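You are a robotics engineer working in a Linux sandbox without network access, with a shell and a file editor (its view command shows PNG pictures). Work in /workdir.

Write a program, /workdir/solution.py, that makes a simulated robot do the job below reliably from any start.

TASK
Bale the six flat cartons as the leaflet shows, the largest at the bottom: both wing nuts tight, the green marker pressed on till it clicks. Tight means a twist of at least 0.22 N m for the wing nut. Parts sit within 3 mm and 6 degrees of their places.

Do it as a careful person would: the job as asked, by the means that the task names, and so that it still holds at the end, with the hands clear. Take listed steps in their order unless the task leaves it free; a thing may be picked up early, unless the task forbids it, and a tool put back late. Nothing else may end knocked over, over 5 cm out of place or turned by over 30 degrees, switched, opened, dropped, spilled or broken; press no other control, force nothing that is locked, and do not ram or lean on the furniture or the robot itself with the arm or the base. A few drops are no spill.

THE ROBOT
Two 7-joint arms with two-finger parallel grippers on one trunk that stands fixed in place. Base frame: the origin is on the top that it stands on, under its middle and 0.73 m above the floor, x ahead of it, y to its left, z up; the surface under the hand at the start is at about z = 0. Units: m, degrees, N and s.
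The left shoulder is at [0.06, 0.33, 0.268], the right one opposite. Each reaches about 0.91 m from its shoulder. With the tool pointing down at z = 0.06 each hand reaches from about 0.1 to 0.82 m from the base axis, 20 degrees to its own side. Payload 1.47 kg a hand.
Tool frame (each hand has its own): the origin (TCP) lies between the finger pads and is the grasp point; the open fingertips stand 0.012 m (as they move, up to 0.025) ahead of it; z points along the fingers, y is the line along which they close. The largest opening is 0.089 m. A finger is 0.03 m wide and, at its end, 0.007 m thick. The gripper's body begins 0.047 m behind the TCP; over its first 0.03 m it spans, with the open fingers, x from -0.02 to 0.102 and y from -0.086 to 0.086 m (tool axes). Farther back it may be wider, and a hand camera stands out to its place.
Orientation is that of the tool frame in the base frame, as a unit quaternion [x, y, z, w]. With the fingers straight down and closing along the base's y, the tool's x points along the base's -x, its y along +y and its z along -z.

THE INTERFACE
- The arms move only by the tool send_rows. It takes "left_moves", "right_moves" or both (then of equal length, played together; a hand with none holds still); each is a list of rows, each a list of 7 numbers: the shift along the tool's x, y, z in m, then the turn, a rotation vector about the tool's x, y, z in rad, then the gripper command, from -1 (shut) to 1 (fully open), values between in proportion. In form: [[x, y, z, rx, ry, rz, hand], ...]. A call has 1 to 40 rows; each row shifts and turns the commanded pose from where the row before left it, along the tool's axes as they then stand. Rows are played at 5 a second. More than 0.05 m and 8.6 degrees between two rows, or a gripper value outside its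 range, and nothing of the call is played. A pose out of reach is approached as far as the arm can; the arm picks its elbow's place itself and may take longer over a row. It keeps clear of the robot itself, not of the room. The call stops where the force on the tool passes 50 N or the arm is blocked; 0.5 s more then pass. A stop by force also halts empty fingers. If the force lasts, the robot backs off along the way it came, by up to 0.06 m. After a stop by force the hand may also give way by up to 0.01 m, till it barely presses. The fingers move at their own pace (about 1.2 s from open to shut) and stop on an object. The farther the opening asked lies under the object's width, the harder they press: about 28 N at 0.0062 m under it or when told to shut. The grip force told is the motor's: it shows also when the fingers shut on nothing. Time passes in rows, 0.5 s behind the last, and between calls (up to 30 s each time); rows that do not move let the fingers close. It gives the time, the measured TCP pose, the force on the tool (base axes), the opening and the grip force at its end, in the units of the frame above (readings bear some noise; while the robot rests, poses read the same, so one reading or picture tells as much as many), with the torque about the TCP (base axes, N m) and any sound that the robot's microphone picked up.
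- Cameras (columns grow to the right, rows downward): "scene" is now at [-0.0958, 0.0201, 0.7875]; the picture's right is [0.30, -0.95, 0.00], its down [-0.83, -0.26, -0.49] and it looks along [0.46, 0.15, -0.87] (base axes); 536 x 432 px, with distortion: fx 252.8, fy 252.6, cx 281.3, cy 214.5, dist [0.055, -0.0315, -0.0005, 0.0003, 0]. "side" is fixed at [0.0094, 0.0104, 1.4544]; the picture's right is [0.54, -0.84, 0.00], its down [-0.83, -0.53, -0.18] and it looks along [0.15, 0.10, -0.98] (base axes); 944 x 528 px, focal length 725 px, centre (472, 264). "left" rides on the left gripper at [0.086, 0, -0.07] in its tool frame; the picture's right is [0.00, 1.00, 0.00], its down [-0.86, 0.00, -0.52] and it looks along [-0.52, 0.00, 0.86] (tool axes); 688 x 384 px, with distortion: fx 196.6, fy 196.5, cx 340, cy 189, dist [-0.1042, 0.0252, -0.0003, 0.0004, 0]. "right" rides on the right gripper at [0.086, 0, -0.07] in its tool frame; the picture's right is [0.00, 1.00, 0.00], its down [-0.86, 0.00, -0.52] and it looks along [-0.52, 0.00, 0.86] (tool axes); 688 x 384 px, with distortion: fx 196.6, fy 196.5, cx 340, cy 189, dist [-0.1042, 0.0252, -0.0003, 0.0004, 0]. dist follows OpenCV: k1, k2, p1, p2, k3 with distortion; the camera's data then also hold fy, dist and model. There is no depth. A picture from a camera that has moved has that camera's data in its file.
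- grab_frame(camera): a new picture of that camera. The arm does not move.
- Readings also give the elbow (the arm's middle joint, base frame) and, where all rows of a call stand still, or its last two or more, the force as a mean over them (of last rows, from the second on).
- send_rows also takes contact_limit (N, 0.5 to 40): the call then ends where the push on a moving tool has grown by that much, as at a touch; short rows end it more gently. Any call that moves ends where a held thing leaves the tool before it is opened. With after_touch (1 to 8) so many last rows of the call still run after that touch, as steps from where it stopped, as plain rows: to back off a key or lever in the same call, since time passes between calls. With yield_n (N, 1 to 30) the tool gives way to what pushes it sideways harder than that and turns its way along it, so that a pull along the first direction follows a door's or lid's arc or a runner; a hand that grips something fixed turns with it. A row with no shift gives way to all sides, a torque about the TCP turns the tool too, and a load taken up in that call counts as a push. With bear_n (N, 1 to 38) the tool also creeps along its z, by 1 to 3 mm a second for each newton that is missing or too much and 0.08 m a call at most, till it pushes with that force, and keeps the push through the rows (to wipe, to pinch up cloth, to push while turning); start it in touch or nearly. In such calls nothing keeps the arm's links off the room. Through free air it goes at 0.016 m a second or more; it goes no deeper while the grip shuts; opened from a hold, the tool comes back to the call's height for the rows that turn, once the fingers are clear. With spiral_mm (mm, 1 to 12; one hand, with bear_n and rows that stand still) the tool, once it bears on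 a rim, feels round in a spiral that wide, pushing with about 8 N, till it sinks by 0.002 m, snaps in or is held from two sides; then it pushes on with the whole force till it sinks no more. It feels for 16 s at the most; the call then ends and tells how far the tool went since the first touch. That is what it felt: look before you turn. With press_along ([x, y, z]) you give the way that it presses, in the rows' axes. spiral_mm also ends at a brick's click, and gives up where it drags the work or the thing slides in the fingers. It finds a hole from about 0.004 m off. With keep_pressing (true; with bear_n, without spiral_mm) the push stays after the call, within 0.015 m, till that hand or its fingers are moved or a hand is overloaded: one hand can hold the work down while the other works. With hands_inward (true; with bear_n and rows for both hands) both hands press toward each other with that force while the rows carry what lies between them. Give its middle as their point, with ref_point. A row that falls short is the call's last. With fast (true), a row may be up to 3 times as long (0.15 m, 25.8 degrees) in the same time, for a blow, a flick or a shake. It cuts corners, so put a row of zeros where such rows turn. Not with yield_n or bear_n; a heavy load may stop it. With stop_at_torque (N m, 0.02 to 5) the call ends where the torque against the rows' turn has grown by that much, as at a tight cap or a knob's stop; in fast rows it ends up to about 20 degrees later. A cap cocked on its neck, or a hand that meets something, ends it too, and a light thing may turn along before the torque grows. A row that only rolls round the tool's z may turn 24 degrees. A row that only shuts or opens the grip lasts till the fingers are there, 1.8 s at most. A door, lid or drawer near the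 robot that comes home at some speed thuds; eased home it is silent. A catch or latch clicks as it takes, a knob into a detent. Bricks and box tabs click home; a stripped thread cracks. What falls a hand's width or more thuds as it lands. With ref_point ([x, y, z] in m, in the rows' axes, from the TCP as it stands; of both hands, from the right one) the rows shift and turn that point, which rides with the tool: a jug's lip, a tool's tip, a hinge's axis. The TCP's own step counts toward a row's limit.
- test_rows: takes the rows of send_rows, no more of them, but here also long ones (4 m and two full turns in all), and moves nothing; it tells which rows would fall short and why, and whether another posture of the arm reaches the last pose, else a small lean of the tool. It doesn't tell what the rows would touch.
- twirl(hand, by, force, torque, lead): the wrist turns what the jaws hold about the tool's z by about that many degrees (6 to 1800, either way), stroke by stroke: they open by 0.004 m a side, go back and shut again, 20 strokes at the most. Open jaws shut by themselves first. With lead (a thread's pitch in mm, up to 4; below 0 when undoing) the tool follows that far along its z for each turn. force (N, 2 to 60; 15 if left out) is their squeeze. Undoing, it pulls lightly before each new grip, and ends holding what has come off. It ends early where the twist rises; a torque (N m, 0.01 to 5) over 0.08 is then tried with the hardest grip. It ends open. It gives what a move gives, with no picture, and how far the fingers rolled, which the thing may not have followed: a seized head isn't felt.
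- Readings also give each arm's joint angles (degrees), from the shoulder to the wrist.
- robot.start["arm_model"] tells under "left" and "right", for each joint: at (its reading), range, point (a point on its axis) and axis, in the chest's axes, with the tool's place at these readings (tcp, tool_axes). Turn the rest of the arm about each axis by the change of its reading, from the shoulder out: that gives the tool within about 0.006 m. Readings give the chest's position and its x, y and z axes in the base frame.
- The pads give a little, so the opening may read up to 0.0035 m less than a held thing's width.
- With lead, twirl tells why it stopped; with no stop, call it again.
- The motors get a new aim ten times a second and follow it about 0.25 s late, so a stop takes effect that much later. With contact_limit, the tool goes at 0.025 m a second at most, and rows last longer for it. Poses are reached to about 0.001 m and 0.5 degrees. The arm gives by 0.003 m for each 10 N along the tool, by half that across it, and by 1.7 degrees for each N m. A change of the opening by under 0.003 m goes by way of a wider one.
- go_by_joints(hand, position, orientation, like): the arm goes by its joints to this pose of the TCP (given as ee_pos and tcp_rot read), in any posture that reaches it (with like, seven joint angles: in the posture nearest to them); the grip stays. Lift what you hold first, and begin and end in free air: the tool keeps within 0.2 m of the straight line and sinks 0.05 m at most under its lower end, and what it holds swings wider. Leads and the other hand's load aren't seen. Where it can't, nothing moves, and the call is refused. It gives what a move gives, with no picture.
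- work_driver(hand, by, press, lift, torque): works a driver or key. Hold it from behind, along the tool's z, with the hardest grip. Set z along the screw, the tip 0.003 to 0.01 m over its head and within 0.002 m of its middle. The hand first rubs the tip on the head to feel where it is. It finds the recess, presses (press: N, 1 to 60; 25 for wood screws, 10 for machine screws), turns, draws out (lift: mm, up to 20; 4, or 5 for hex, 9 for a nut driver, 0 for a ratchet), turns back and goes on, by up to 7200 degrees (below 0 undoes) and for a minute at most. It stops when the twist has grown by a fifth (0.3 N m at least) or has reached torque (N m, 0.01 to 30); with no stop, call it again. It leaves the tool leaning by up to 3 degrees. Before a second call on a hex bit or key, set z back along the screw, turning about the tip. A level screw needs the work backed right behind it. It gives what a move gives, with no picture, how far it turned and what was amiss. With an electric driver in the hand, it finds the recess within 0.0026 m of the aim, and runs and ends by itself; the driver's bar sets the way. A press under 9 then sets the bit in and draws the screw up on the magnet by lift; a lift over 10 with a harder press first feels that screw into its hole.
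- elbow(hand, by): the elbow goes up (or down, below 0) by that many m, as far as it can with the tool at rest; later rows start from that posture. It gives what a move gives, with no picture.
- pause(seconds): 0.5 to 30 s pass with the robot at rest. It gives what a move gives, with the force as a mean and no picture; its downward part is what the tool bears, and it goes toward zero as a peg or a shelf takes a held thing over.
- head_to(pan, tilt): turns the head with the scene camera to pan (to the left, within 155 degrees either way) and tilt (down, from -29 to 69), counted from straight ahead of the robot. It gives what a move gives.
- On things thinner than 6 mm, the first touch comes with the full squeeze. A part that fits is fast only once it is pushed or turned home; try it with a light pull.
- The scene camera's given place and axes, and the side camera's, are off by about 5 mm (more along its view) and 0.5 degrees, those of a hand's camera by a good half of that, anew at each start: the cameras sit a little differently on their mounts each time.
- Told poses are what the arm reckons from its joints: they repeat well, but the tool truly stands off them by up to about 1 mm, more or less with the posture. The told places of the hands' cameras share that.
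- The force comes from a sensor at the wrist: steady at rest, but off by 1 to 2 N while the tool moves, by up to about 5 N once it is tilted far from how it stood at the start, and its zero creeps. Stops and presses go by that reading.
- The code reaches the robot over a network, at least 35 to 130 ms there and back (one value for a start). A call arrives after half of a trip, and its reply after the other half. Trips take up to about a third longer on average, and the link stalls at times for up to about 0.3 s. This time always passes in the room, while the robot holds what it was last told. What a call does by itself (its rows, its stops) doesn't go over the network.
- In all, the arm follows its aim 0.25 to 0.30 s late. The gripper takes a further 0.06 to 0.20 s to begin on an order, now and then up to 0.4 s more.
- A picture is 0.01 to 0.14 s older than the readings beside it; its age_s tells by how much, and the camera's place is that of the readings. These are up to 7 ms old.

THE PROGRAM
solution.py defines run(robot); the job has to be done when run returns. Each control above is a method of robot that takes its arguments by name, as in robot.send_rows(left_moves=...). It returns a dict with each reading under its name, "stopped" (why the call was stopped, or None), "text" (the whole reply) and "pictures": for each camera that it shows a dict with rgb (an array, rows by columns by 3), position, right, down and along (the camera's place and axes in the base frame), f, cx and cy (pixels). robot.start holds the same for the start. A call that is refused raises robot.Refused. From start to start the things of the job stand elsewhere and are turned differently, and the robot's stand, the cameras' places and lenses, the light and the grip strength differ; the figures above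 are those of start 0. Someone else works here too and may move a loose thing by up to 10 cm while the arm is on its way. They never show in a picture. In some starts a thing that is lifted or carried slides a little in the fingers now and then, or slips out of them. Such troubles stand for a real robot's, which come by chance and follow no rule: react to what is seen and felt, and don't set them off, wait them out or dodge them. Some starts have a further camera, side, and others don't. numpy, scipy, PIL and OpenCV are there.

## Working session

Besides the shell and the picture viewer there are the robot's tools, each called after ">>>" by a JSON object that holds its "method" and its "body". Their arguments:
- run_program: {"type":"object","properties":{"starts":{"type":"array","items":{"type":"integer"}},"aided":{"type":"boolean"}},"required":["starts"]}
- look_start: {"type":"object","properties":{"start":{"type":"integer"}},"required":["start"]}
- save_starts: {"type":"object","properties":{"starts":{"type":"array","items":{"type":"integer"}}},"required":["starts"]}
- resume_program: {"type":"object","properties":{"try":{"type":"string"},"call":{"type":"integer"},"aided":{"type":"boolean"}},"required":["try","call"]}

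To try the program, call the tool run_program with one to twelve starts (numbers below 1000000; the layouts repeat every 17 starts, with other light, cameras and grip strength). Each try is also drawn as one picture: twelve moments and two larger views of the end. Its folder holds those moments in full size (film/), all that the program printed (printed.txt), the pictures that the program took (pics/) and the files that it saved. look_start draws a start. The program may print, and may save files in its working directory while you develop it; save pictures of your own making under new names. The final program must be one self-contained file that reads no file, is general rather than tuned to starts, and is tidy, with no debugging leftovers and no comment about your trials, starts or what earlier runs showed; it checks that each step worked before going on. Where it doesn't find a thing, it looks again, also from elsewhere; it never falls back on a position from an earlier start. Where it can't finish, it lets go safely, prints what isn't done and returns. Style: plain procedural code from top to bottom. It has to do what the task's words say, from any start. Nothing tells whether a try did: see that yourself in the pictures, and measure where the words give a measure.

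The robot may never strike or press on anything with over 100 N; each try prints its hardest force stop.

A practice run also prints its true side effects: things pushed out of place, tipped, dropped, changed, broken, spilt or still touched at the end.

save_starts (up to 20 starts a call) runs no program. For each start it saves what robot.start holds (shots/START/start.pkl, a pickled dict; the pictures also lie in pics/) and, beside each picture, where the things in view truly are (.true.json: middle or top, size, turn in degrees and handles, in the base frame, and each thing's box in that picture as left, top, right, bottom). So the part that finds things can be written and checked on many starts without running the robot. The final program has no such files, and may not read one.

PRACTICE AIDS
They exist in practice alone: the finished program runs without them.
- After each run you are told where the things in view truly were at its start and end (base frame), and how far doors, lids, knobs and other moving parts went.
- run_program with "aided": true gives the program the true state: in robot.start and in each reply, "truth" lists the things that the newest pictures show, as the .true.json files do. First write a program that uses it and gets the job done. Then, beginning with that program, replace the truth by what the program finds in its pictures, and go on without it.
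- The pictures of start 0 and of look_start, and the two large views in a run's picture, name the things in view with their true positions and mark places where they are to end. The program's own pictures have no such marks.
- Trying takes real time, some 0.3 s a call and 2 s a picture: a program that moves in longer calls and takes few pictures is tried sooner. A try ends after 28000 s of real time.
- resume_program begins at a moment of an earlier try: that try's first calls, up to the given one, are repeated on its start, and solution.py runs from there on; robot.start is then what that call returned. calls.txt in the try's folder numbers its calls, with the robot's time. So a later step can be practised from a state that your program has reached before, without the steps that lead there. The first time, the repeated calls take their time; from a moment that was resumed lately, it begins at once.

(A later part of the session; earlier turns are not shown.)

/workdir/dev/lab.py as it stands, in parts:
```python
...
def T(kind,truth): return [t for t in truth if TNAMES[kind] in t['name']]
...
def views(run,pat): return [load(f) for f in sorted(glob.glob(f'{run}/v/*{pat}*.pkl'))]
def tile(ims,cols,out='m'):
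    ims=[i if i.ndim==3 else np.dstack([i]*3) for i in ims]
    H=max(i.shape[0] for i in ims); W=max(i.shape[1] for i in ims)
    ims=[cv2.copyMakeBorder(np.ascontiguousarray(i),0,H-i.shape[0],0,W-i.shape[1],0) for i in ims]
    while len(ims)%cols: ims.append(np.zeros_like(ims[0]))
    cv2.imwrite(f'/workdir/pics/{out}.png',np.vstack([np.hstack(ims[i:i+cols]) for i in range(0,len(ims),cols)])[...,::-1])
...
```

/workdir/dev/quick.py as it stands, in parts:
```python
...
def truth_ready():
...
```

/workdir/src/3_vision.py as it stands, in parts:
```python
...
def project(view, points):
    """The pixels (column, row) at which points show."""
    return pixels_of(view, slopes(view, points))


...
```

>>> {"method": "run_program", "body": {"starts": [1,0,2,5,7,8], "aided": true}}

```text
start 1: the program ran to its end; ended at 274 s after 205 calls; force stops 0; side effects: none; picture: runs/031_start1/film.png
truly, at the start (base frame, m): guide post middle [0.221, -0.161, 0.043], turned 90.0 degrees; guide post middle [0.269, -0.161, 0.043], turned 90.0 degrees; guide post middle [0.221, -0.209, 0.043], turned 90.0 degrees; guide post middle [0.269, -0.209, 0.043], turned 90.0 degrees; large flat carton middle [0.315, 0.472, 0.098], turned 0.0 degrees; large flat carton middle [0.315, 0.404, 0.098], turned 0.0 degrees; medium flat carton middle [0.315, 0.442, 0.086], turned 0.0 degrees; medium flat carton middle [0.315, 0.34, 0.086], turned 0.0 degrees; small flat carton middle [0.315, 0.374, 0.073], turned 0.0 degrees; small flat carton middle [0.315, 0.306, 0.073], turned 0.0 degrees; press bar middle [0.34, -0.099, 0.014], turned -7.0 degrees; wing nut middle [0.209, -0.278, 0.012], turned 68.0 degrees; wing nut middle [0.296, -0.263, 0.012], turned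 113.0 degrees; bale marker middle [0.462, -0.188, 0.009], turned 140.0 degrees; leaflet middle [0.563, 0.194, 0.133], turned -89.0 degrees
truly, at the end (base frame, m): guide post middle [0.221, -0.161, 0.043], turned 90.0 degrees; guide post middle [0.269, -0.16, 0.043], turned 83.0 degrees; guide post middle [0.221, -0.209, 0.043], turned 90.0 degrees; guide post middle [0.269, -0.209, 0.043], turned 90.0 degrees; large flat carton middle [0.314, 0.467, 0.14], turned 0.0 degrees; large flat carton middle [0.315, 0.404, 0.098], turned 0.0 degrees; medium flat carton middle [0.315, 0.442, 0.086], turned 0.0 degrees; medium flat carton middle [0.315, 0.34, 0.086], turned 0.0 degrees; small flat carton middle [0.315, 0.374, 0.073], turned 0.0 degrees; small flat carton middle [0.315, 0.306, 0.073], turned 0.0 degrees; press bar middle [0.339, -0.103, 0.014], turned -7.0 degrees; wing nut middle [0.209, -0.278, 0.012], turned 68.0 degrees; wing nut middle [0.296, -0.264, 0.012], turned 113.0 degrees; bale marker middle [0.41, -0.192, 0.009], turned 140.0 degrees; green return box left back ear middle [0.22, -0.594, 0.002], turned to 0.0 degrees (shut 90.0, open 0.0); green return box left lid wing middle [0.232, -0.503, 0.002], turned to 0.0 degrees (shut 90.0, open 0.0)
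truly, parts that move: green return box left back ear turns from 90 (shut) to 0 (open) degrees: 0 at the start, 0 to 0 on the way, 0 at the end; green return box left lid wing turns from 90 (shut) to 0 (open) degrees: 0 at the start, 0 to 0 on the way, 0 at the end; green return box lid flap turns from 90 (shut) to 0 (open) degrees: -0 at the start, -0 to -0 on the way, -0 at the end; green return box right lid wing turns from 90 (shut) to 0 (open) degrees: 0 at the start, 0 to 0 on the way, 0 at the end; green return box lid turns from 90 (shut) to 0 (open) degrees: -0 at the start, -0 to -0 on the way, -0 at the end
calls 129 cpu 7 events [(63, 'locate err', 'bar', [4.5, -3.5, -0.1]), (82, 'locate err', 'marker', [-7.2, -3.3, 0.0]), (87, 'locate err', 'marker', [-7.0, -3.0, 0.0]), (95, '', ' the held thing left the tool;'), (100, 'marker', 'it slipped out of the fingers', [0.455, -0.19, 0.09, 15.061, 0.129, 0.099], [([0.41, -0.192, 0.009], 140.0, 0)]), (106, 'locate err', 'nut', [-1.0, -8.0, 0.0]), (111, 'locate err', 'nut', [0.8, -7.5, -1.0])]

start 0: the program ran to its end; ended at 221 s after 110 calls; force stops 0; side effects: none; picture: runs/031_start0/film.png
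truly, at the start (base frame, m): guide post middle [0.221, -0.111, 0.043], turned 90.0 degrees; guide post middle [0.269, -0.111, 0.043], turned 90.0 degrees; guide post middle [0.221, -0.159, 0.043], turned 90.0 degrees; guide post middle [0.269, -0.159, 0.043], turned 90.0 degrees; large flat carton middle [0.315, 0.522, 0.098], turned 0.0 degrees; large flat carton middle [0.315, 0.454, 0.098], turned 0.0 degrees; medium flat carton middle [0.315, 0.492, 0.086], turned 0.0 degrees; medium flat carton middle [0.315, 0.39, 0.086], turned 0.0 degrees; small flat carton middle [0.315, 0.424, 0.073], turned 0.0 degrees; small flat carton middle [0.315, 0.356, 0.073], turned 0.0 degrees; press bar middle [0.239, -0.042, 0.014], turned 5.0 degrees; wing nut middle [0.348, -0.128, 0.012], turned -134.0 degrees; wing nut middle [0.431, -0.255, 0.012], turned -138.0 degrees; bale marker middle [0.528, -0.097, 0.009], turned -40.0 degrees; leaflet middle [0.569, 0.198, 0.133], turned -95.0 degrees
truly, at the end (base frame, m): guide post middle [0.221, -0.111, 0.043], turned 90.0 degrees; guide post middle [0.358, 0.101, 0.028], turned 126.0 degrees; guide post middle [0.221, -0.159, 0.043], turned 90.0 degrees; guide post middle [0.269, -0.159, 0.043], turned 90.0 degrees; large flat carton middle [0.315, 0.519, 0.14], turned -1.0 degrees; large flat carton middle [0.315, 0.454, 0.098], turned 0.0 degrees; medium flat carton middle [0.315, 0.492, 0.086], turned 0.0 degrees; medium flat carton middle [0.315, 0.39, 0.086], turned 0.0 degrees; small flat carton middle [0.315, 0.424, 0.073], turned 0.0 degrees; small flat carton middle [0.315, 0.356, 0.073], turned 0.0 degrees; press bar middle [0.239, -0.044, 0.014], turned 5.0 degrees; wing nut middle [0.352, -0.189, 0.012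], turned -131.0 degrees; wing nut middle [0.431, -0.255, 0.012], turned -138.0 degrees; bale marker middle [0.529, -0.097, 0.009], turned -40.0 degrees; green return box left back ear middle [0.22, -0.544, 0.002], turned to 0.0 degrees (shut 90.0, open 0.0); green return box left side middle [0.22, -0.632, 0.002], turned to -0.0 degrees (shut 90.0, open 0.0)
truly, parts that move: green return box left back ear turns from 90 (shut) to 0 (open) degrees: 0 at the start, 0 to 0 on the way, 0 at the end; green return box left side turns from 90 (shut) to 0 (open) degrees: -0 at the start, -0 to -0 on the way, -0 at the end; green return box lid flap turns from 90 (shut) to 0 (open) degrees: -0 at the start, -0 to -0 on the way, -0 at the end; green return box lid turns from 90 (shut) to 0 (open) degrees: -0 at the start, -0 to -0 on the way, -0 at the end
calls 110 cpu 5 events [(45, '', ' the held thing left the tool;', 'heard: thud'), (49, 'post', 'it slipped out of the fingers', [0.279, -0.075, 0.211, 133.693, 0.18, -0.422], [([0.221, -0.111, 0.043], 90.0, 0), ([0.358, 0.101, 0.028], 126.0, 90), ([0.221, -0.159, 0.043], 90.0, 0), ([0.269, -0.159, 0.043], 90.0, 0)])]

start 2: the program ran to its end; ended at 222 s after 101 calls; force stops 0; side effects: none; picture: runs/031_start2/film.png
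truly, at the start (base frame, m): guide post middle [0.221, -0.161, 0.043], turned 90.0 degrees; guide post middle [0.269, -0.161, 0.043], turned 90.0 degrees; guide post middle [0.221, -0.209, 0.043], turned 90.0 degrees; guide post middle [0.269, -0.209, 0.043], turned 90.0 degrees; large flat carton middle [0.315, 0.472, 0.098], turned 0.0 degrees; large flat carton middle [0.315, 0.404, 0.098], turned 0.0 degrees; medium flat carton middle [0.315, 0.442, 0.086], turned 0.0 degrees; medium flat carton middle [0.315, 0.34, 0.086], turned 0.0 degrees; small flat carton middle [0.315, 0.374, 0.073], turned 0.0 degrees; small flat carton middle [0.315, 0.306, 0.073], turned 0.0 degrees; press bar middle [0.215, -0.096, 0.014], turned 2.0 degrees; wing nut middle [0.38, -0.279, 0.012], turned 95.0 degrees; wing nut middle [0.44, -0.128, 0.012], turned -96.0 degrees; bale marker middle [0.645, -0.139, 0.009], turned 47.0 degrees; leaflet middle [0.58, 0.137, 0.133], turned -97.0 degrees; green return box lid flap middle [0.33, -0.425, 0.002], turned to -0.0 degrees (shut 90.0, open 0.0)
truly, at the end (base frame, m): guide post middle [0.221, -0.161, 0.043], turned 90.0 degrees; guide post middle [0.269, -0.16, 0.043], turned 99.0 degrees; guide post middle [0.221, -0.209, 0.043], turned 90.0 degrees; guide post middle [0.269, -0.209, 0.043], turned 90.0 degrees; large flat carton middle [0.316, 0.466, 0.14], turned -1.0 degrees; large flat carton middle [0.315, 0.404, 0.098], turned 0.0 degrees; medium flat carton middle [0.315, 0.442, 0.086], turned 0.0 degrees; medium flat carton middle [0.315, 0.34, 0.086], turned 0.0 degrees; small flat carton middle [0.315, 0.374, 0.073], turned 0.0 degrees; small flat carton middle [0.315, 0.306, 0.073], turned 0.0 degrees; press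 bar middle [0.217, -0.099, 0.014], turned 6.0 degrees; wing nut middle [0.38, -0.279, 0.012], turned 95.0 degrees; wing nut middle [0.363, -0.027, 0.032], turned 97.0 degrees; bale marker middle [0.643, -0.141, 0.009], turned 56.0 degrees; green return box left back ear middle [0.219, -0.594, 0.002], turned to 0.0 degrees (shut 90.0, open 0.0); green return box left lid wing middle [0.232, -0.503, 0.002], turned to 0.0 degrees (shut 90.0, open 0.0)
truly, parts that move: green return box lid flap turns from 90 (shut) to 0 (open) degrees: -0 at the start, -0 to -0 on the way, -0 at the end; green return box left back ear turns from 90 (shut) to 0 (open) degrees: 0 at the start, 0 to 0 on the way, 0 at the end; green return box left lid wing turns from 90 (shut) to 0 (open) degrees: 0 at the start, 0 to 0 on the way, 0 at the end; green return box right lid wing turns from 90 (shut) to 0 (open) degrees: 0 at the start, 0 to 0 on the way, 0 at the end
calls 101 cpu 5 events [(62, '', ' the held thing left the tool;'), (66, 'bar', 'it slipped out of the fingers', [0.25, -0.101, 0.091, -177.938, 0.46, 0.106], [([0.217, -0.099, 0.014], 6.0, 0)]), (96, '', ' the held thing left the tool;', 'heard: thud'), (100, 'nut', 'it slipped out of the fingers', [0.331, 0.1, 0.159, -78.071, -0.161, 0.017], [([0.38, -0.279, 0.012], 95.0, 0), ([0.363, -0.027, 0.032], 97.0, 180)])]

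start 5: the program ran to its end; ended at 238 s after 114 calls; force stops 0; side effects: none; picture: runs/031_start5/film.png
truly, at the start (base frame, m): guide post middle [0.221, -0.161, 0.043], turned 90.0 degrees; guide post middle [0.269, -0.161, 0.043], turned 90.0 degrees; guide post middle [0.221, -0.209, 0.043], turned 90.0 degrees; guide post middle [0.269, -0.209, 0.043], turned 90.0 degrees; large flat carton middle [0.315, 0.472, 0.098], turned 0.0 degrees; large flat carton middle [0.315, 0.404, 0.098], turned 0.0 degrees; medium flat carton middle [0.315, 0.442, 0.086], turned 0.0 degrees; medium flat carton middle [0.315, 0.34, 0.086], turned 0.0 degrees; small flat carton middle [0.315, 0.374, 0.073], turned 0.0 degrees; small flat carton middle [0.315, 0.306, 0.073], turned 0.0 degrees; press bar middle [0.313, -0.304, 0.014], turned -13.0 degrees; wing nut middle [0.327, -0.135, 0.012], turned -109.0 degrees; wing nut middle [0.406, -0.131, 0.012], turned -146.0 degrees; bale marker middle [0.429, -0.206, 0.009], turned 39.0 degrees; leaflet middle [0.578, 0.051, 0.133], turned -95.0 degrees
truly, at the end (base frame, m): guide post middle [0.221, -0.161, 0.043], turned 90.0 degrees; guide post middle [0.271, 0.112, 0.028], turned 79.0 degrees; guide post middle [0.221, -0.209, 0.043], turned 90.0 degrees; guide post middle [0.269, -0.209, 0.043], turned 90.0 degrees; large flat carton middle [0.314, 0.466, 0.14], turned -1.0 degrees; large flat carton middle [0.315, 0.404, 0.098], turned 0.0 degrees; medium flat carton middle [0.315, 0.442, 0.086], turned 0.0 degrees; medium flat carton middle [0.315, 0.34, 0.086], turned 0.0 degrees; small flat carton middle [0.315, 0.374, 0.073], turned 0.0 degrees; small flat carton middle [0.315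, 0.306, 0.073], turned 0.0 degrees; press bar middle [0.313, -0.304, 0.014], turned -13.0 degrees; wing nut middle [0.327, -0.135, 0.012], turned -109.0 degrees; wing nut middle [0.408, -0.129, 0.012], turned -149.0 degrees; bale marker middle [0.429, -0.205, 0.009], turned 41.0 degrees; green return box left back ear middle [0.22, -0.594, 0.002], turned to 0.0 degrees (shut 90.0, open 0.0); green return box left lid wing middle [0.232, -0.503, 0.002], turned to 0.0 degrees (shut 90.0, open 0.0)
truly, parts that move: green return box left back ear turns from 90 (shut) to 0 (open) degrees: 0 at the start, 0 to 0 on the way, 0 at the end; green return box left lid wing turns from 90 (shut) to 0 (open) degrees: 0 at the start, 0 to 0 on the way, 0 at the end; green return box lid flap turns from 90 (shut) to 0 (open) degrees: -0 at the start, -0 to -0 on the way, -0 at the end; green return box lid turns from 90 (shut) to 0 (open) degrees: -0 at the start, -0 to -0 on the way, -0 at the end
calls 114 cpu 5 events [(43, '', '', 'heard: thud'), (44, '', ' the held thing left the tool;'), (48, 'post', 'it slipped out of the fingers', [0.331, 0.099, 0.162, -134.822, 0.106, -0.044], [([0.221, -0.161, 0.043], 90.0, 0), ([0.271, 0.112, 0.028], 79.0, 90), ([0.221, -0.209, 0.043], 90.0, 0), ([0.269, -0.209, 0.043], 90.0, 0)])]

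start 7: the program ran to its end; ended at 240 s after 111 calls; force stops 0; side effects: bale flat0 on the floor; picture: runs/031_start7/film.png
truly, at the start (base frame, m): guide post middle [0.221, -0.161, 0.043], turned 90.0 degrees; guide post middle [0.269, -0.161, 0.043], turned 90.0 degrees; guide post middle [0.221, -0.209, 0.043], turned 90.0 degrees; guide post middle [0.269, -0.209, 0.043], turned 90.0 degrees; large flat carton middle [0.315, 0.472, 0.098], turned 0.0 degrees; large flat carton middle [0.315, 0.404, 0.098], turned 0.0 degrees; medium flat carton middle [0.315, 0.442, 0.086], turned 0.0 degrees; medium flat carton middle [0.315, 0.34, 0.086], turned 0.0 degrees; small flat carton middle [0.315, 0.374, 0.073], turned 0.0 degrees; small flat carton middle [0.315, 0.306, 0.073], turned 0.0 degrees; press bar middle [0.328, -0.094, 0.014], turned 0.0 degrees; wing nut middle [0.41, -0.159, 0.012], turned -71.0 degrees; wing nut middle [0.546, -0.088, 0.012], turned -166.0 degrees; bale marker middle [0.491, -0.188, 0.009], turned -6.0 degrees; leaflet middle [0.578, 0.174, 0.133], turned -84.0 degrees
truly, at the end (base frame, m): guide post middle [0.221, -0.161, 0.043], turned 90.0 degrees; guide post middle [0.269, -0.162, 0.043], turned 101.0 degrees; guide post middle [0.221, -0.209, 0.043], turned 90.0 degrees; guide post middle [0.269, -0.209, 0.043], turned 90.0 degrees; large flat carton middle [0.321, 0.636, -0.726], turned -6.0 degrees; large flat carton middle [0.315, 0.404, 0.098], turned 0.0 degrees; medium flat carton middle [0.315, 0.442, 0.086], turned 0.0 degrees; medium flat carton middle [0.315, 0.34, 0.086], turned 0.0 degrees; small flat carton middle [0.315, 0.374, 0.073], turned 0.0 degrees; small flat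 carton middle [0.315, 0.306, 0.073], turned 0.0 degrees; press bar middle [0.33, -0.094, 0.014], turned 0.0 degrees; wing nut middle [0.41, -0.159, 0.012], turned -64.0 degrees; wing nut middle [0.546, -0.088, 0.012], turned -166.0 degrees; bale marker middle [0.492, -0.188, 0.009], turned -7.0 degrees; green return box left back ear middle [0.22, -0.594, 0.002], turned to 0.0 degrees (shut 90.0, open 0.0); green return box left lid wing middle [0.232, -0.503, 0.002], turned to 0.0 degrees (shut 90.0, open 0.0)
truly, parts that move: green return box left back ear turns from 90 (shut) to 0 (open) degrees: 0 at the start, 0 to 0 on the way, 0 at the end; green return box back wall turns from 90 (shut) to 0 (open) degrees: -0 at the start, -0 to -0 on the way, -0 at the end; green return box left lid wing turns from 90 (shut) to 0 (open) degrees: 0 at the start, 0 to 0 on the way, 0 at the end; green return box lid flap turns from 90 (shut) to 0 (open) degrees: -0 at the start, -0 to -0 on the way, -0 at the end; green return box right lid wing turns from 90 (shut) to 0 (open) degrees: 0 at the start, 0 to 0 on the way, 0 at the end
calls 111 cpu 5 events []

start 8: the program ran to its end; ended at 268 s after 133 calls; force stops 0; side effects: bale flat0 on the floor; picture: runs/031_start8/film.png
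truly, at the start (base frame, m): guide post middle [0.221, -0.161, 0.043], turned 90.0 degrees; guide post middle [0.269, -0.161, 0.043], turned 90.0 degrees; guide post middle [0.221, -0.209, 0.043], turned 90.0 degrees; guide post middle [0.269, -0.209, 0.043], turned 90.0 degrees; large flat carton middle [0.315, 0.472, 0.098], turned 0.0 degrees; large flat carton middle [0.315, 0.404, 0.098], turned 0.0 degrees; medium flat carton middle [0.315, 0.442, 0.086], turned 0.0 degrees; medium flat carton middle [0.315, 0.34, 0.086], turned 0.0 degrees; small flat carton middle [0.315, 0.374, 0.073], turned 0.0 degrees; small flat carton middle [0.315, 0.306, 0.073], turned 0.0 degrees; press bar middle [0.314, -0.094, 0.014], turned 6.0 degrees; wing nut middle [0.321, -0.259, 0.012], turned -135.0 degrees; wing nut middle [0.494, -0.192, 0.012], turned 101.0 degrees; bale marker middle [0.51, -0.25, 0.009], turned 12.0 degrees; leaflet middle [0.589, 0.158, 0.133], turned -93.0 degrees
truly, at the end (base frame, m): guide post middle [0.221, -0.161, 0.043], turned 90.0 degrees; guide post middle [0.269, -0.161, 0.043], turned 79.0 degrees; guide post middle [0.221, -0.209, 0.043], turned 90.0 degrees; guide post middle [0.269, -0.209, 0.043], turned 90.0 degrees; large flat carton middle [0.317, 0.63, -0.726], turned -2.0 degrees; large flat carton middle [0.315, 0.404, 0.098], turned 0.0 degrees; medium flat carton middle [0.315, 0.34, 0.086], turned 0.0 degrees; small flat carton middle [0.315, 0.306, 0.073], turned 0.0 degrees; press bar middle [0.314, -0.094, 0.014], turned 6.0 degrees; wing nut middle [0.321, -0.259, 0.012], turned -135.0 degrees; wing nut middle [0.497, -0.193, 0.012], turned 105.0 degrees; bale marker middle [0.507, -0.252, 0.009], turned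 13.0 degrees; green return box left back ear middle [0.22, -0.594, 0.002], turned to 0.0 degrees (shut 90.0, open 0.0); green return box left lid wing middle [0.232, -0.503, 0.002], turned to 0.0 degrees (shut 90.0, open 0.0); green return box back wall middle [0.33, -0.591, 0.002], turned to -0.0 degrees (shut 90.0, open 0.0); green return box lid middle [0.33, -0.505, 0.002], turned to -0.0 degrees (shut 90.0, open 0.0)
truly, parts that move: green return box left back ear turns from 90 (shut) to 0 (open) degrees: 0 at the start, 0 to 0 on the way, 0 at the end; green return box left lid wing turns from 90 (shut) to 0 (open) degrees: 0 at the start, 0 to 0 on the way, 0 at the end; green return box lid flap turns from 90 (shut) to 0 (open) degrees: -0 at the start, -0 to -0 on the way, -0 at the end; green return box back wall turns from 90 (shut) to 0 (open) degrees: -0 at the start, -0 to -0 on the way, -0 at the end; green return box lid turns from 90 (shut) to 0 (open) degrees: -0 at the start, -0 to -0 on the way, -0 at the end; green return box right lid wing turns from 90 (shut) to 0 (open) degrees: 0 at the start, 0 to 0 on the way, 0 at the end; green return box right back ear turns from 90 (shut) to 0 (open) degrees: 0 at the start, 0 to 0 on the way, 0 at the end
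calls 133 cpu 11 events [(36, 'locate err', 'post', [-0.7, 6.3, -0.0]), (40, 'locate err', 'post', [-0.5, 6.3, -0.0]), (61, 'locate err', 'bar', [-5.2, -5.3, 0.2]), (65, 'locate err', 'bar', [4.0, 3.8, 0.1]), (69, 'locate err', 'bar', [-5.3, -5.3, 0.1]), (73, 'locate err', 'bar', [4.0, 3.8, 0.0]), (77, 'locate err', 'bar', [-5.3, -5.2, 0.1]), (81, 'locate err', 'bar', [4.0, 3.5, 0.2]), (85, 'locate err', 'bar', [-5.0, -5.5, 0.0]), (89, 'locate err', 'bar', [12.2, 4.5, 0.1]), (93, 'bar', 'the press bar could not be picked up', [0.329, -0.098, 0.099, -174.269, -0.24, -0.217], [([0.314, -0.094, 0.014], 6.0, 0)]), (118, 'locate err', 'nut', [4.0, 0.3, 0.0])]
```

```bash
cd /workdir; grep REACH runs/031_start1/log.txt | cut -c14-; for s in 0 1 2 5; do echo == $s; grep -B5 "left the tool;" runs/031_start$s/log.txt | grep -E "^ *[0-9]+ +[0-9.]+ +(\.|<)" | sed -E 's/ +/ /g; s/ J \[[^]]*\]//' | cut -c1-170; done; grep HELD runs/031_*/log.txt | sed -E 's/ +/ /g' | cut -c6-170
```

```text
 REACH right -50 0.047 ['  -  ', '0.164o', '0.164o', '0.164o', '  -  ', '0.100o', '0.100o', '0.100o']
 REACH right -50 0.1 ['  -  ', '0.172o', '0.172o', '0.172o', '  -  ', '0.124o', '0.124o', '0.124o']
 REACH right -15 0.047 ['  -  ', '0.140o', '0.148o', '0.172s', '  -  ', '0.100s', '0.100s', '0.132s']
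 REACH right -15 0.1 ['  -  ', '0.140o', '0.156o', '0.156s', '  -  ', '0.100o', '0.100s', '0.148o']
 REACH right 15 0.047 ['  -  ', '0.300r', '0.300r', '0.300r', '  -  ', '0.300r', '0.300r', '0.300r']
 REACH right 15 0.1 ['  -  ', '0.300r', '0.300r', '0.300r', '  -  ', '0.300r', '0.300r', '0.300r']
 REACH left -50 0.047 ['0.180s', '0.164s', '0.180r', '0.172s', '0.092s', '0.092s', '0.100s', '0.092s']
 REACH left -50 0.1 ['0.132r', '0.132r', '0.148r', '0.132r', '0.100s', '0.092s', '0.100s', '0.092s']
 REACH left -15 0.047 ['0.172s', '0.180s', '0.164r', '  -  ', '0.108s', '0.100s', '0.100s', '  -  ']
 REACH left -15 0.1 ['0.132r', '0.132r', '0.132r', '  -  ', '0.100s', '0.100s', '0.100s', '  -  ']
 REACH left 15 0.047 ['0.172s', '0.172s', '0.180s', '  -  ', '0.108s', '0.108s', '0.100s', '  -  ']
 REACH left 15 0.1 ['0.132r', '0.132r', '0.132r', '  -  ', '0.100s', '0.100s', '0.100s', '  -  ']
== 0
 40 88.8 . l 11 [0.3294, 0.1003, 0.1596] a [135, 0, 0] w 0.0161 F [0.3, -0.1, -0.5] Mz 0.0 
 41 91.6 . l 11 [0.2703, -0.1124, 0.1214] a [135, 0, 0] w 0.0161 F [0.5, -0.2, -0.3] Mz 0.0 
 42 94.6 . l 11 [0.329, 0.1005, 0.1603] a [135, 0, 0] w 0.0161 F [0.3, 0.2, -0.2] Mz -0.01 
 43 97.6 . l 11 [0.2697, -0.1126, 0.1209] a [135, 0, 0] w 0.0156 F [0.4, -0.1, -0.1] Mz -0.01 
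 44 100.7 . l 11 [0.3294, 0.1003, 0.1605] a [135, 0, 0] w 0.0156 F [0.3, -0.3, -0.4] Mz 0.01 
 45 103.6 . l 11 [0.2794, -0.075, 0.2108] a [134, 0, 0] w 0.0 F [-2.4, -1.8, -0.1] Mz -0.01 row 9 (left hand): the held thing left the tool; the commanded p ['heard: thud
== 1
 90 203.1 < take ('left', np.float64(0.0294))
 91 203.1 . l 4 [0.4549, -0.1903, 0.0898] a [15, 0, 0] w 0.0275 F [-0.4, 0.1, -0.5] Mz -0.01 
 92 204.5 . l 12 [0.3298, 0.0998, 0.1588] a [15, 0, 0] w 0.0275 F [0.0, 0.0, -0.2] Mz -0.01 
 93 207.6 . l 12 [0.455, -0.1907, 0.09] a [15, 0, 0] w 0.0269 F [-0.1, 0.1, -0.1] Mz -0.01 
 94 210.6 . l 0 elbow [0.4552, -0.1903, 0.0899] a [15, 0, 0] w 0.0 F [-0.1, 0.1, 0.0] Mz 0.0 
 95 211.7 . l 12 [0.455, -0.1905, 0.0897] a [15, 0, 0] w 0.0 F [-0.2, 0.0, 0.1] Mz -0.01 row 1 (left hand): the held thing left the tool; the commanded p 
== 2
 58 126.1 . l 1 [0.2498, -0.0988, 0.0733] a [-177, 0, 0] w 0.0496 F [0.0, 0.1, -0.2] Mz -0.01 
 59 127.8 . l 12 {'contact_limit': 5} [0.249, -0.0984, 0.0279] a [-178, 0, 0] w 0.0496 F [-0.2, -0.3, -0.2] Mz -0.02 
 60 131.0 . l 1 [0.2486, -0.0989, 0.0277] a [-178, 0, 0] w 0.032 F [-0.2, 0.9, 0.7] Mz 0.01 
 60 132.4 < take ('left', np.float64(0.0279))
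 61 132.4 . l 3 [0.2486, -0.0982, 0.0873] a [-178, 0, 0] w 0.0204 F [0.4, 0.3, 0.0] Mz -0.02 
 62 133.7 . l 10 [0.2505, -0.1008, 0.0913] a [-178, 0, 0] w 0.0 F [0.8, -1.2, 3.3] Mz -0.03 row 2 (left hand): the held thing left the tool; the commanded p 
 92 200.9 . r 1 [0.4411, -0.1285, 0.0726] a [-78, 0, 0] w 0.0355 F [-0.3, 0.6, 0.3] Mz 0.01 
 93 202.5 . r 12 {'contact_limit': 5} [0.4415, -0.1289, 0.0286] a [-78, 0, 0] w 0.0355 F [-0.4, 0.1, 0.3] Mz 0.0 
 94 205.6 . r 1 [0.4416, -0.1289, 0.0285] a [-78, 0, 0] w 0.0177 F [-0.4, 0.0, 0.3] Mz 0.0 
 94 207.1 < take ('right', np.float64(0.0286))
 95 207.1 . r 4 [0.4414, -0.1284, 0.0889] a [-78, 0, 0] w 0.0177 F [-0.3, 0.3, 0.1] Mz 0.01 
 96 208.6 . r 10 [0.3307, 0.0998, 0.1593] a [-78, 0, 0] w 0.0 F [0.0, 0.1, 0.5] Mz 0.0 row 10 (right hand): the held thing left the tool; the commanded ['heard: thud']
== 5
 39 92.2 < take ('left', np.float64(0.0593))
 40 92.2 . l 3 [0.269, -0.164, 0.1193] a [-135, 0, 0] w 0.016 F [-0.2, 0.0, -0.2] Mz 0.01 
 41 93.5 . l 13 [0.3295, 0.1005, 0.1599] a [-135, 0, 0] w 0.016 F [-0.3, 0.3, -0.3] Mz 0.01 
 42 96.9 . l 13 [0.2687, -0.1642, 0.1197] a [-135, 0, 0] w 0.016 F [-0.3, 0.1, -0.2] Mz 0.0 
 43 100.2 . l 13 [0.3298, 0.1003, 0.1596] a [-135, 0, 0] w 0.0029 F [-0.3, 0.2, 0.2] Mz 0.01 ['heard: thud']
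 44 103.5 . l 13 [0.3312, 0.099, 0.1619] a [-135, 0, 0] w 0.0 F [1.1, -0.3, 1.5] Mz 0.02 row 2 (left hand): the held thing left the tool; the commanded p 
031_start0/log.txt: 26 67.6 HELD large ([0.315, 0.518, 0.158], -1.0, 90) [ 0.3146 0.5179 0.2475 179.5416 0.0014 -0.3438]
031_start0/log.txt: 63 130.8 HELD bar ([0.297, 0.097, 0.146], 5.0, 0) [ 0.3303 0.1003 0.1598 -175.0707 0.2339 0.1046]
031_start0/log.txt: 83 166.4 HELD marker ([0.33, 0.101, 0.141], -40.0, 0) [ 0.3298 0.0999 0.1603 74.8857 0.0213 -0.1606]
031_start0/log.txt: 103 203.3 HELD nut ([0.33, 0.099, 0.145], -131.0, 0) [ 0.3302 0.0998 0.1605 -153.0664 -0.1961 0.1647]
031_start1/log.txt: 32 99.2 HELD large ([0.315, 0.467, 0.158], 0.0, 90) [ 0.3196 0.4666 0.2461 -179.7708 0.115 0.229 ]
031_start1/log.txt: 54 143.5 HELD post ([0.269, -0.16, 0.103], 83.0, 0) [ 0.2719 -0.1576 0.1206 -134.9718 -0.0439 -0.1058]
031_start1/log.txt: 72 174.4 HELD bar ([0.294, 0.106, 0.147], -7.0, 0) [ 0.3304 0.1002 0.1595 172.8902 -0.1073 -0.1215]
031_start1/log.txt: 121 252.6 HELD nut ([0.327, 0.107, 0.144], 113.0, 0) [ 0.3293 0.1006 0.1599 111.921 0. 0. ]
031_start2/log.txt: 26 69.5 HELD large ([0.316, 0.466, 0.147], -1.0, 90) [ 0.3177 0.4667 0.246 179.427 0.3449 -0.2275]
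031_start2/log.txt: 48 113.0 HELD post ([0.271, -0.163, 0.103], 100.0, 0) [ 0.2712 -0.1627 0.1191 -135.0776 -0.1059 0.0438]
031_start2/log.txt: 82 177.8 HELD marker ([0.33, 0.091, 0.139], 54.0, 20) [ 0.33 0.0994 0.1609 90.1621 0.0812 0.0809]
031_start5/log.txt: 26 69.7 HELD large ([0.314, 0.466, 0.147], -1.0, 90) [ 0.3153 0.4661 0.2456 178.9687 -0.1146 -0.001 ]
031_start5/log.txt: 64 143.9 HELD bar ([0.347, 0.096, 0.144], -13.0, 1) [ 0.3286 0.1004 0.1592 -13.0982 -0.0262 0.2278]
031_start5/log.txt: 85 181.8 HELD marker ([0.328, 0.099, 0.144], 40.0, 0) [ 0.3301 0.0993 0.1594 14.9319 -0.2271 0.0298]
031_start5/log.txt: 106 218.4 HELD nut ([0.33, 0.1, 0.141], -149.0, 3) [ 0.3305 0.0997 0.1602 53.2326 0.2562 -0.0002]
031_start7/log.txt: 26 69.8 HELD large ([0.315, 0.468, 0.159], -2.0, 90) [ 0.3111 0.4689 0.2482 178.1667 0.3382 0.3492]
031_start7/log.txt: 48 114.2 HELD post ([0.269, -0.16, 0.102], 101.0, 0) [ 0.2686 -0.1607 0.1181 -134.9718 0.0439 0.1058]
031_start7/log.txt: 66 146.2 HELD bar ([0.302, 0.099, 0.147], -1.0, 0) [ 0.3309 0.0991 0.1601 179.1979 0.1162 -0.2284]
031_start7/log.txt: 87 189.3 HELD marker ([0.33, 0.1, 0.141], -6.0, 0) [ 0.3299 0.1 0.1606 135.0776 0.1059 0.0438]
031_start7/log.txt: 105 224.6 HELD nut ([0.33, 0.101, 0.145], -65.0, 0) [ 0.3305 0.0999 0.1605 -72.1811 -0.0251 -0.1601]
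031_start8/log.txt: 26 67.2 HELD large ([0.314, 0.47, 0.157], 0.0, 90) [ 0.3174 0.4702 0.2469 -179.8854 0.3435 -0.2295]
031_start8/log.txt: 52 113.1 HELD post ([0.266, -0.158, 0.103], 90.0, 0) [ 0.2692 -0.155 0.1199 -135.2273 0.0436 0.1059]
031_start8/log.txt: 109 218.2 HELD marker ([0.33, 0.099, 0.141], 13.0, 1) [ 0.3299 0.0995 0.1614 120.155 0.0721 -0.355 ]
031_start8/log.txt: 127 253.1 HELD nut ([0.331, 0.099, 0.144], 105.0, 0) [ 0.3305 0.1002 0.1606 -96.8948 -0.1618 -0.0097]
```

```bash
cd /workdir
ls runs/031_start2/v runs/031_start0/v; cat > dev/v7.py <<'EOF'
exec(open('/workdir/dev/lab.py').read())
def crop(v,p,half=40,sc=4):
    c=project(v,np.array(p,float)).round().astype(int); im=cv2.copyMakeBorder(v.rgb,200,200,200,200,0)
    c=c.clip(-150,[830,530])+200
    return cv2.resize(im[c[1]-half:c[1]+half,c[0]-half:c[0]+half],None,fx=sc,fy=sc,interpolation=cv2.INTER_CUBIC)
if __name__=='__main__':
  ims=[]
  for r in ('031_start2','031_start0','031_start5'):
    for v in views('/workdir/runs/'+r,''):
        for k in ('post','nut','marker'):
            for t in T(k,v.truth):
                d=np.linalg.norm(np.array(t['centre'])-v.position)
                if (t['tilt']>15 and d<.42) or (k=='marker' and d<.2 and r[-1]!='5'): ims.append(crop(v,t['centre'])); print(r,v.file[-20:],t) 
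  tile(ims[:12],4)
EOF
python dev/v7.py | cut -c1-330
```

```text
runs/031_start0/v:
001_x.pkl
002_x.pkl
003_take_large.pkl
004_x.pkl
005_take_post.pkl
006_x.pkl
007_take_bar.pkl
008_x.pkl
009_take_marker.pkl
010_x.pkl
011_take_nut.pkl
012_x.pkl

runs/031_start2/v:
001_x.pkl
002_x.pkl
003_take_large.pkl
004_x.pkl
005_take_post.pkl
006_x.pkl
007_take_bar.pkl
008_x.pkl
009_take_marker.pkl
010_x.pkl
011_take_nut.pkl
012_x.pkl
031_start2 /009_take_marker.pkl {'name': 'bale marker', 'centre': [0.645, -0.139, 0.009], 'size': [0.028, 0.028, 0.018], 'yaw': 47.0, 'tilt': 0, 'foot_top_z': [0.0, 0.018]}
031_start2 1_start2/v/010_x.pkl {'name': 'bale marker', 'centre': [0.33, 0.091, 0.139], 'size': [0.028, 0.028, 0.018], 'yaw': 54.0, 'tilt': 20, 'foot_top_z': [0.124, 0.154]}
031_start2 1_start2/v/012_x.pkl {'name': 'wing nut', 'centre': [0.363, -0.027, 0.032], 'size': [0.046, 0.019, 0.023], 'yaw': 97.0, 'tilt': 180, 'foot_top_z': [0.02, 0.043]}
031_start0 1_start0/v/006_x.pkl {'name': 'guide post', 'centre': [0.358, 0.101, 0.028], 'size': [0.016, 0.016, 0.08], 'yaw': 126.0, 'tilt': 90, 'foot_top_z': [0.017, 0.039]}
031_start0 0/v/007_take_bar.pkl {'name': 'guide post', 'centre': [0.358, 0.101, 0.028], 'size': [0.016, 0.016, 0.08], 'yaw': 126.0, 'tilt': 90, 'foot_top_z': [0.017, 0.039]}
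031_start0 1_start0/v/008_x.pkl {'name': 'guide post', 'centre': [0.358, 0.101, 0.028], 'size': [0.016, 0.016, 0.08], 'yaw': 126.0, 'tilt': 90, 'foot_top_z': [0.017, 0.039]}
031_start0 /009_take_marker.pkl {'name': 'guide post', 'centre': [0.358, 0.101, 0.028], 'size': [0.016, 0.016, 0.08], 'yaw': 126.0, 'tilt': 90, 'foot_top_z': [0.017, 0.039]}
031_start0 /009_take_marker.pkl {'name': 'bale marker', 'centre': [0.528, -0.097, 0.009], 'size': [0.028, 0.028, 0.018], 'yaw': -40.0, 'tilt': 0, 'foot_top_z': [0.0, 0.018]}
031_start0 1_start0/v/010_x.pkl {'name': 'guide post', 'centre': [0.358, 0.101, 0.028], 'size': [0.016, 0.016, 0.08], 'yaw': 126.0, 'tilt': 90, 'foot_top_z': [0.017, 0.039]}
031_start0 1_start0/v/010_x.pkl {'name': 'bale marker', 'centre': [0.33, 0.101, 0.141], 'size': [0.028, 0.028, 0.018], 'yaw': -40.0, 'tilt': 0, 'foot_top_z': [0.132, 0.15]}
031_start0 0/v/011_take_nut.pkl {'name': 'guide post', 'centre': [0.358, 0.101, 0.028], 'size': [0.016, 0.016, 0.08], 'yaw': 126.0, 'tilt': 90, 'foot_top_z': [0.017, 0.039]}
031_start0 0/v/011_take_nut.pkl {'name': 'bale marker', 'centre': [0.529, -0.097, 0.009], 'size': [0.028, 0.028, 0.018], 'yaw': -40.0, 'tilt': 0, 'foot_top_z': [0.0, 0.018]}
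031_start0 1_start0/v/012_x.pkl {'name': 'guide post', 'centre': [0.358, 0.101, 0.028], 'size': [0.016, 0.016, 0.08], 'yaw': 126.0, 'tilt': 90, 'foot_top_z': [0.017, 0.039]}
031_start5 1_start5/v/006_x.pkl {'name': 'guide post', 'centre': [0.271, 0.112, 0.028], 'size': [0.016, 0.016, 0.08], 'yaw': 79.0, 'tilt': 90, 'foot_top_z': [0.02, 0.036]}
031_start5 1_start5/v/008_x.pkl {'name': 'guide post', 'centre': [0.271, 0.112, 0.028], 'size': [0.016, 0.016, 0.08], 'yaw': 79.0, 'tilt': 90, 'foot_top_z': [0.02, 0.036]}
031_start5 /009_take_marker.pkl {'name': 'guide post', 'centre': [0.271, 0.112, 0.028], 'size': [0.016, 0.016, 0.08], 'yaw': 79.0, 'tilt': 90, 'foot_top_z': [0.02, 0.036]}
031_start5 1_start5/v/010_x.pkl {'name': 'guide post', 'centre': [0.271, 0.112, 0.028], 'size': [0.016, 0.016, 0.08], 'yaw': 79.0, 'tilt': 90, 'foot_top_z': [0.02, 0.036]}
031_start5 5/v/011_take_nut.pkl {'name': 'guide post', 'centre': [0.271, 0.112, 0.028], 'size': [0.016, 0.016, 0.08], 'yaw': 79.0, 'tilt': 90, 'foot_top_z': [0.02, 0.036]}
031_start5 1_start5/v/012_x.pkl {'name': 'guide post', 'centre': [0.271, 0.112, 0.028], 'size': [0.016, 0.016, 0.08], 'yaw': 79.0, 'tilt': 90, 'foot_top_z': [0.02, 0.036]}
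```

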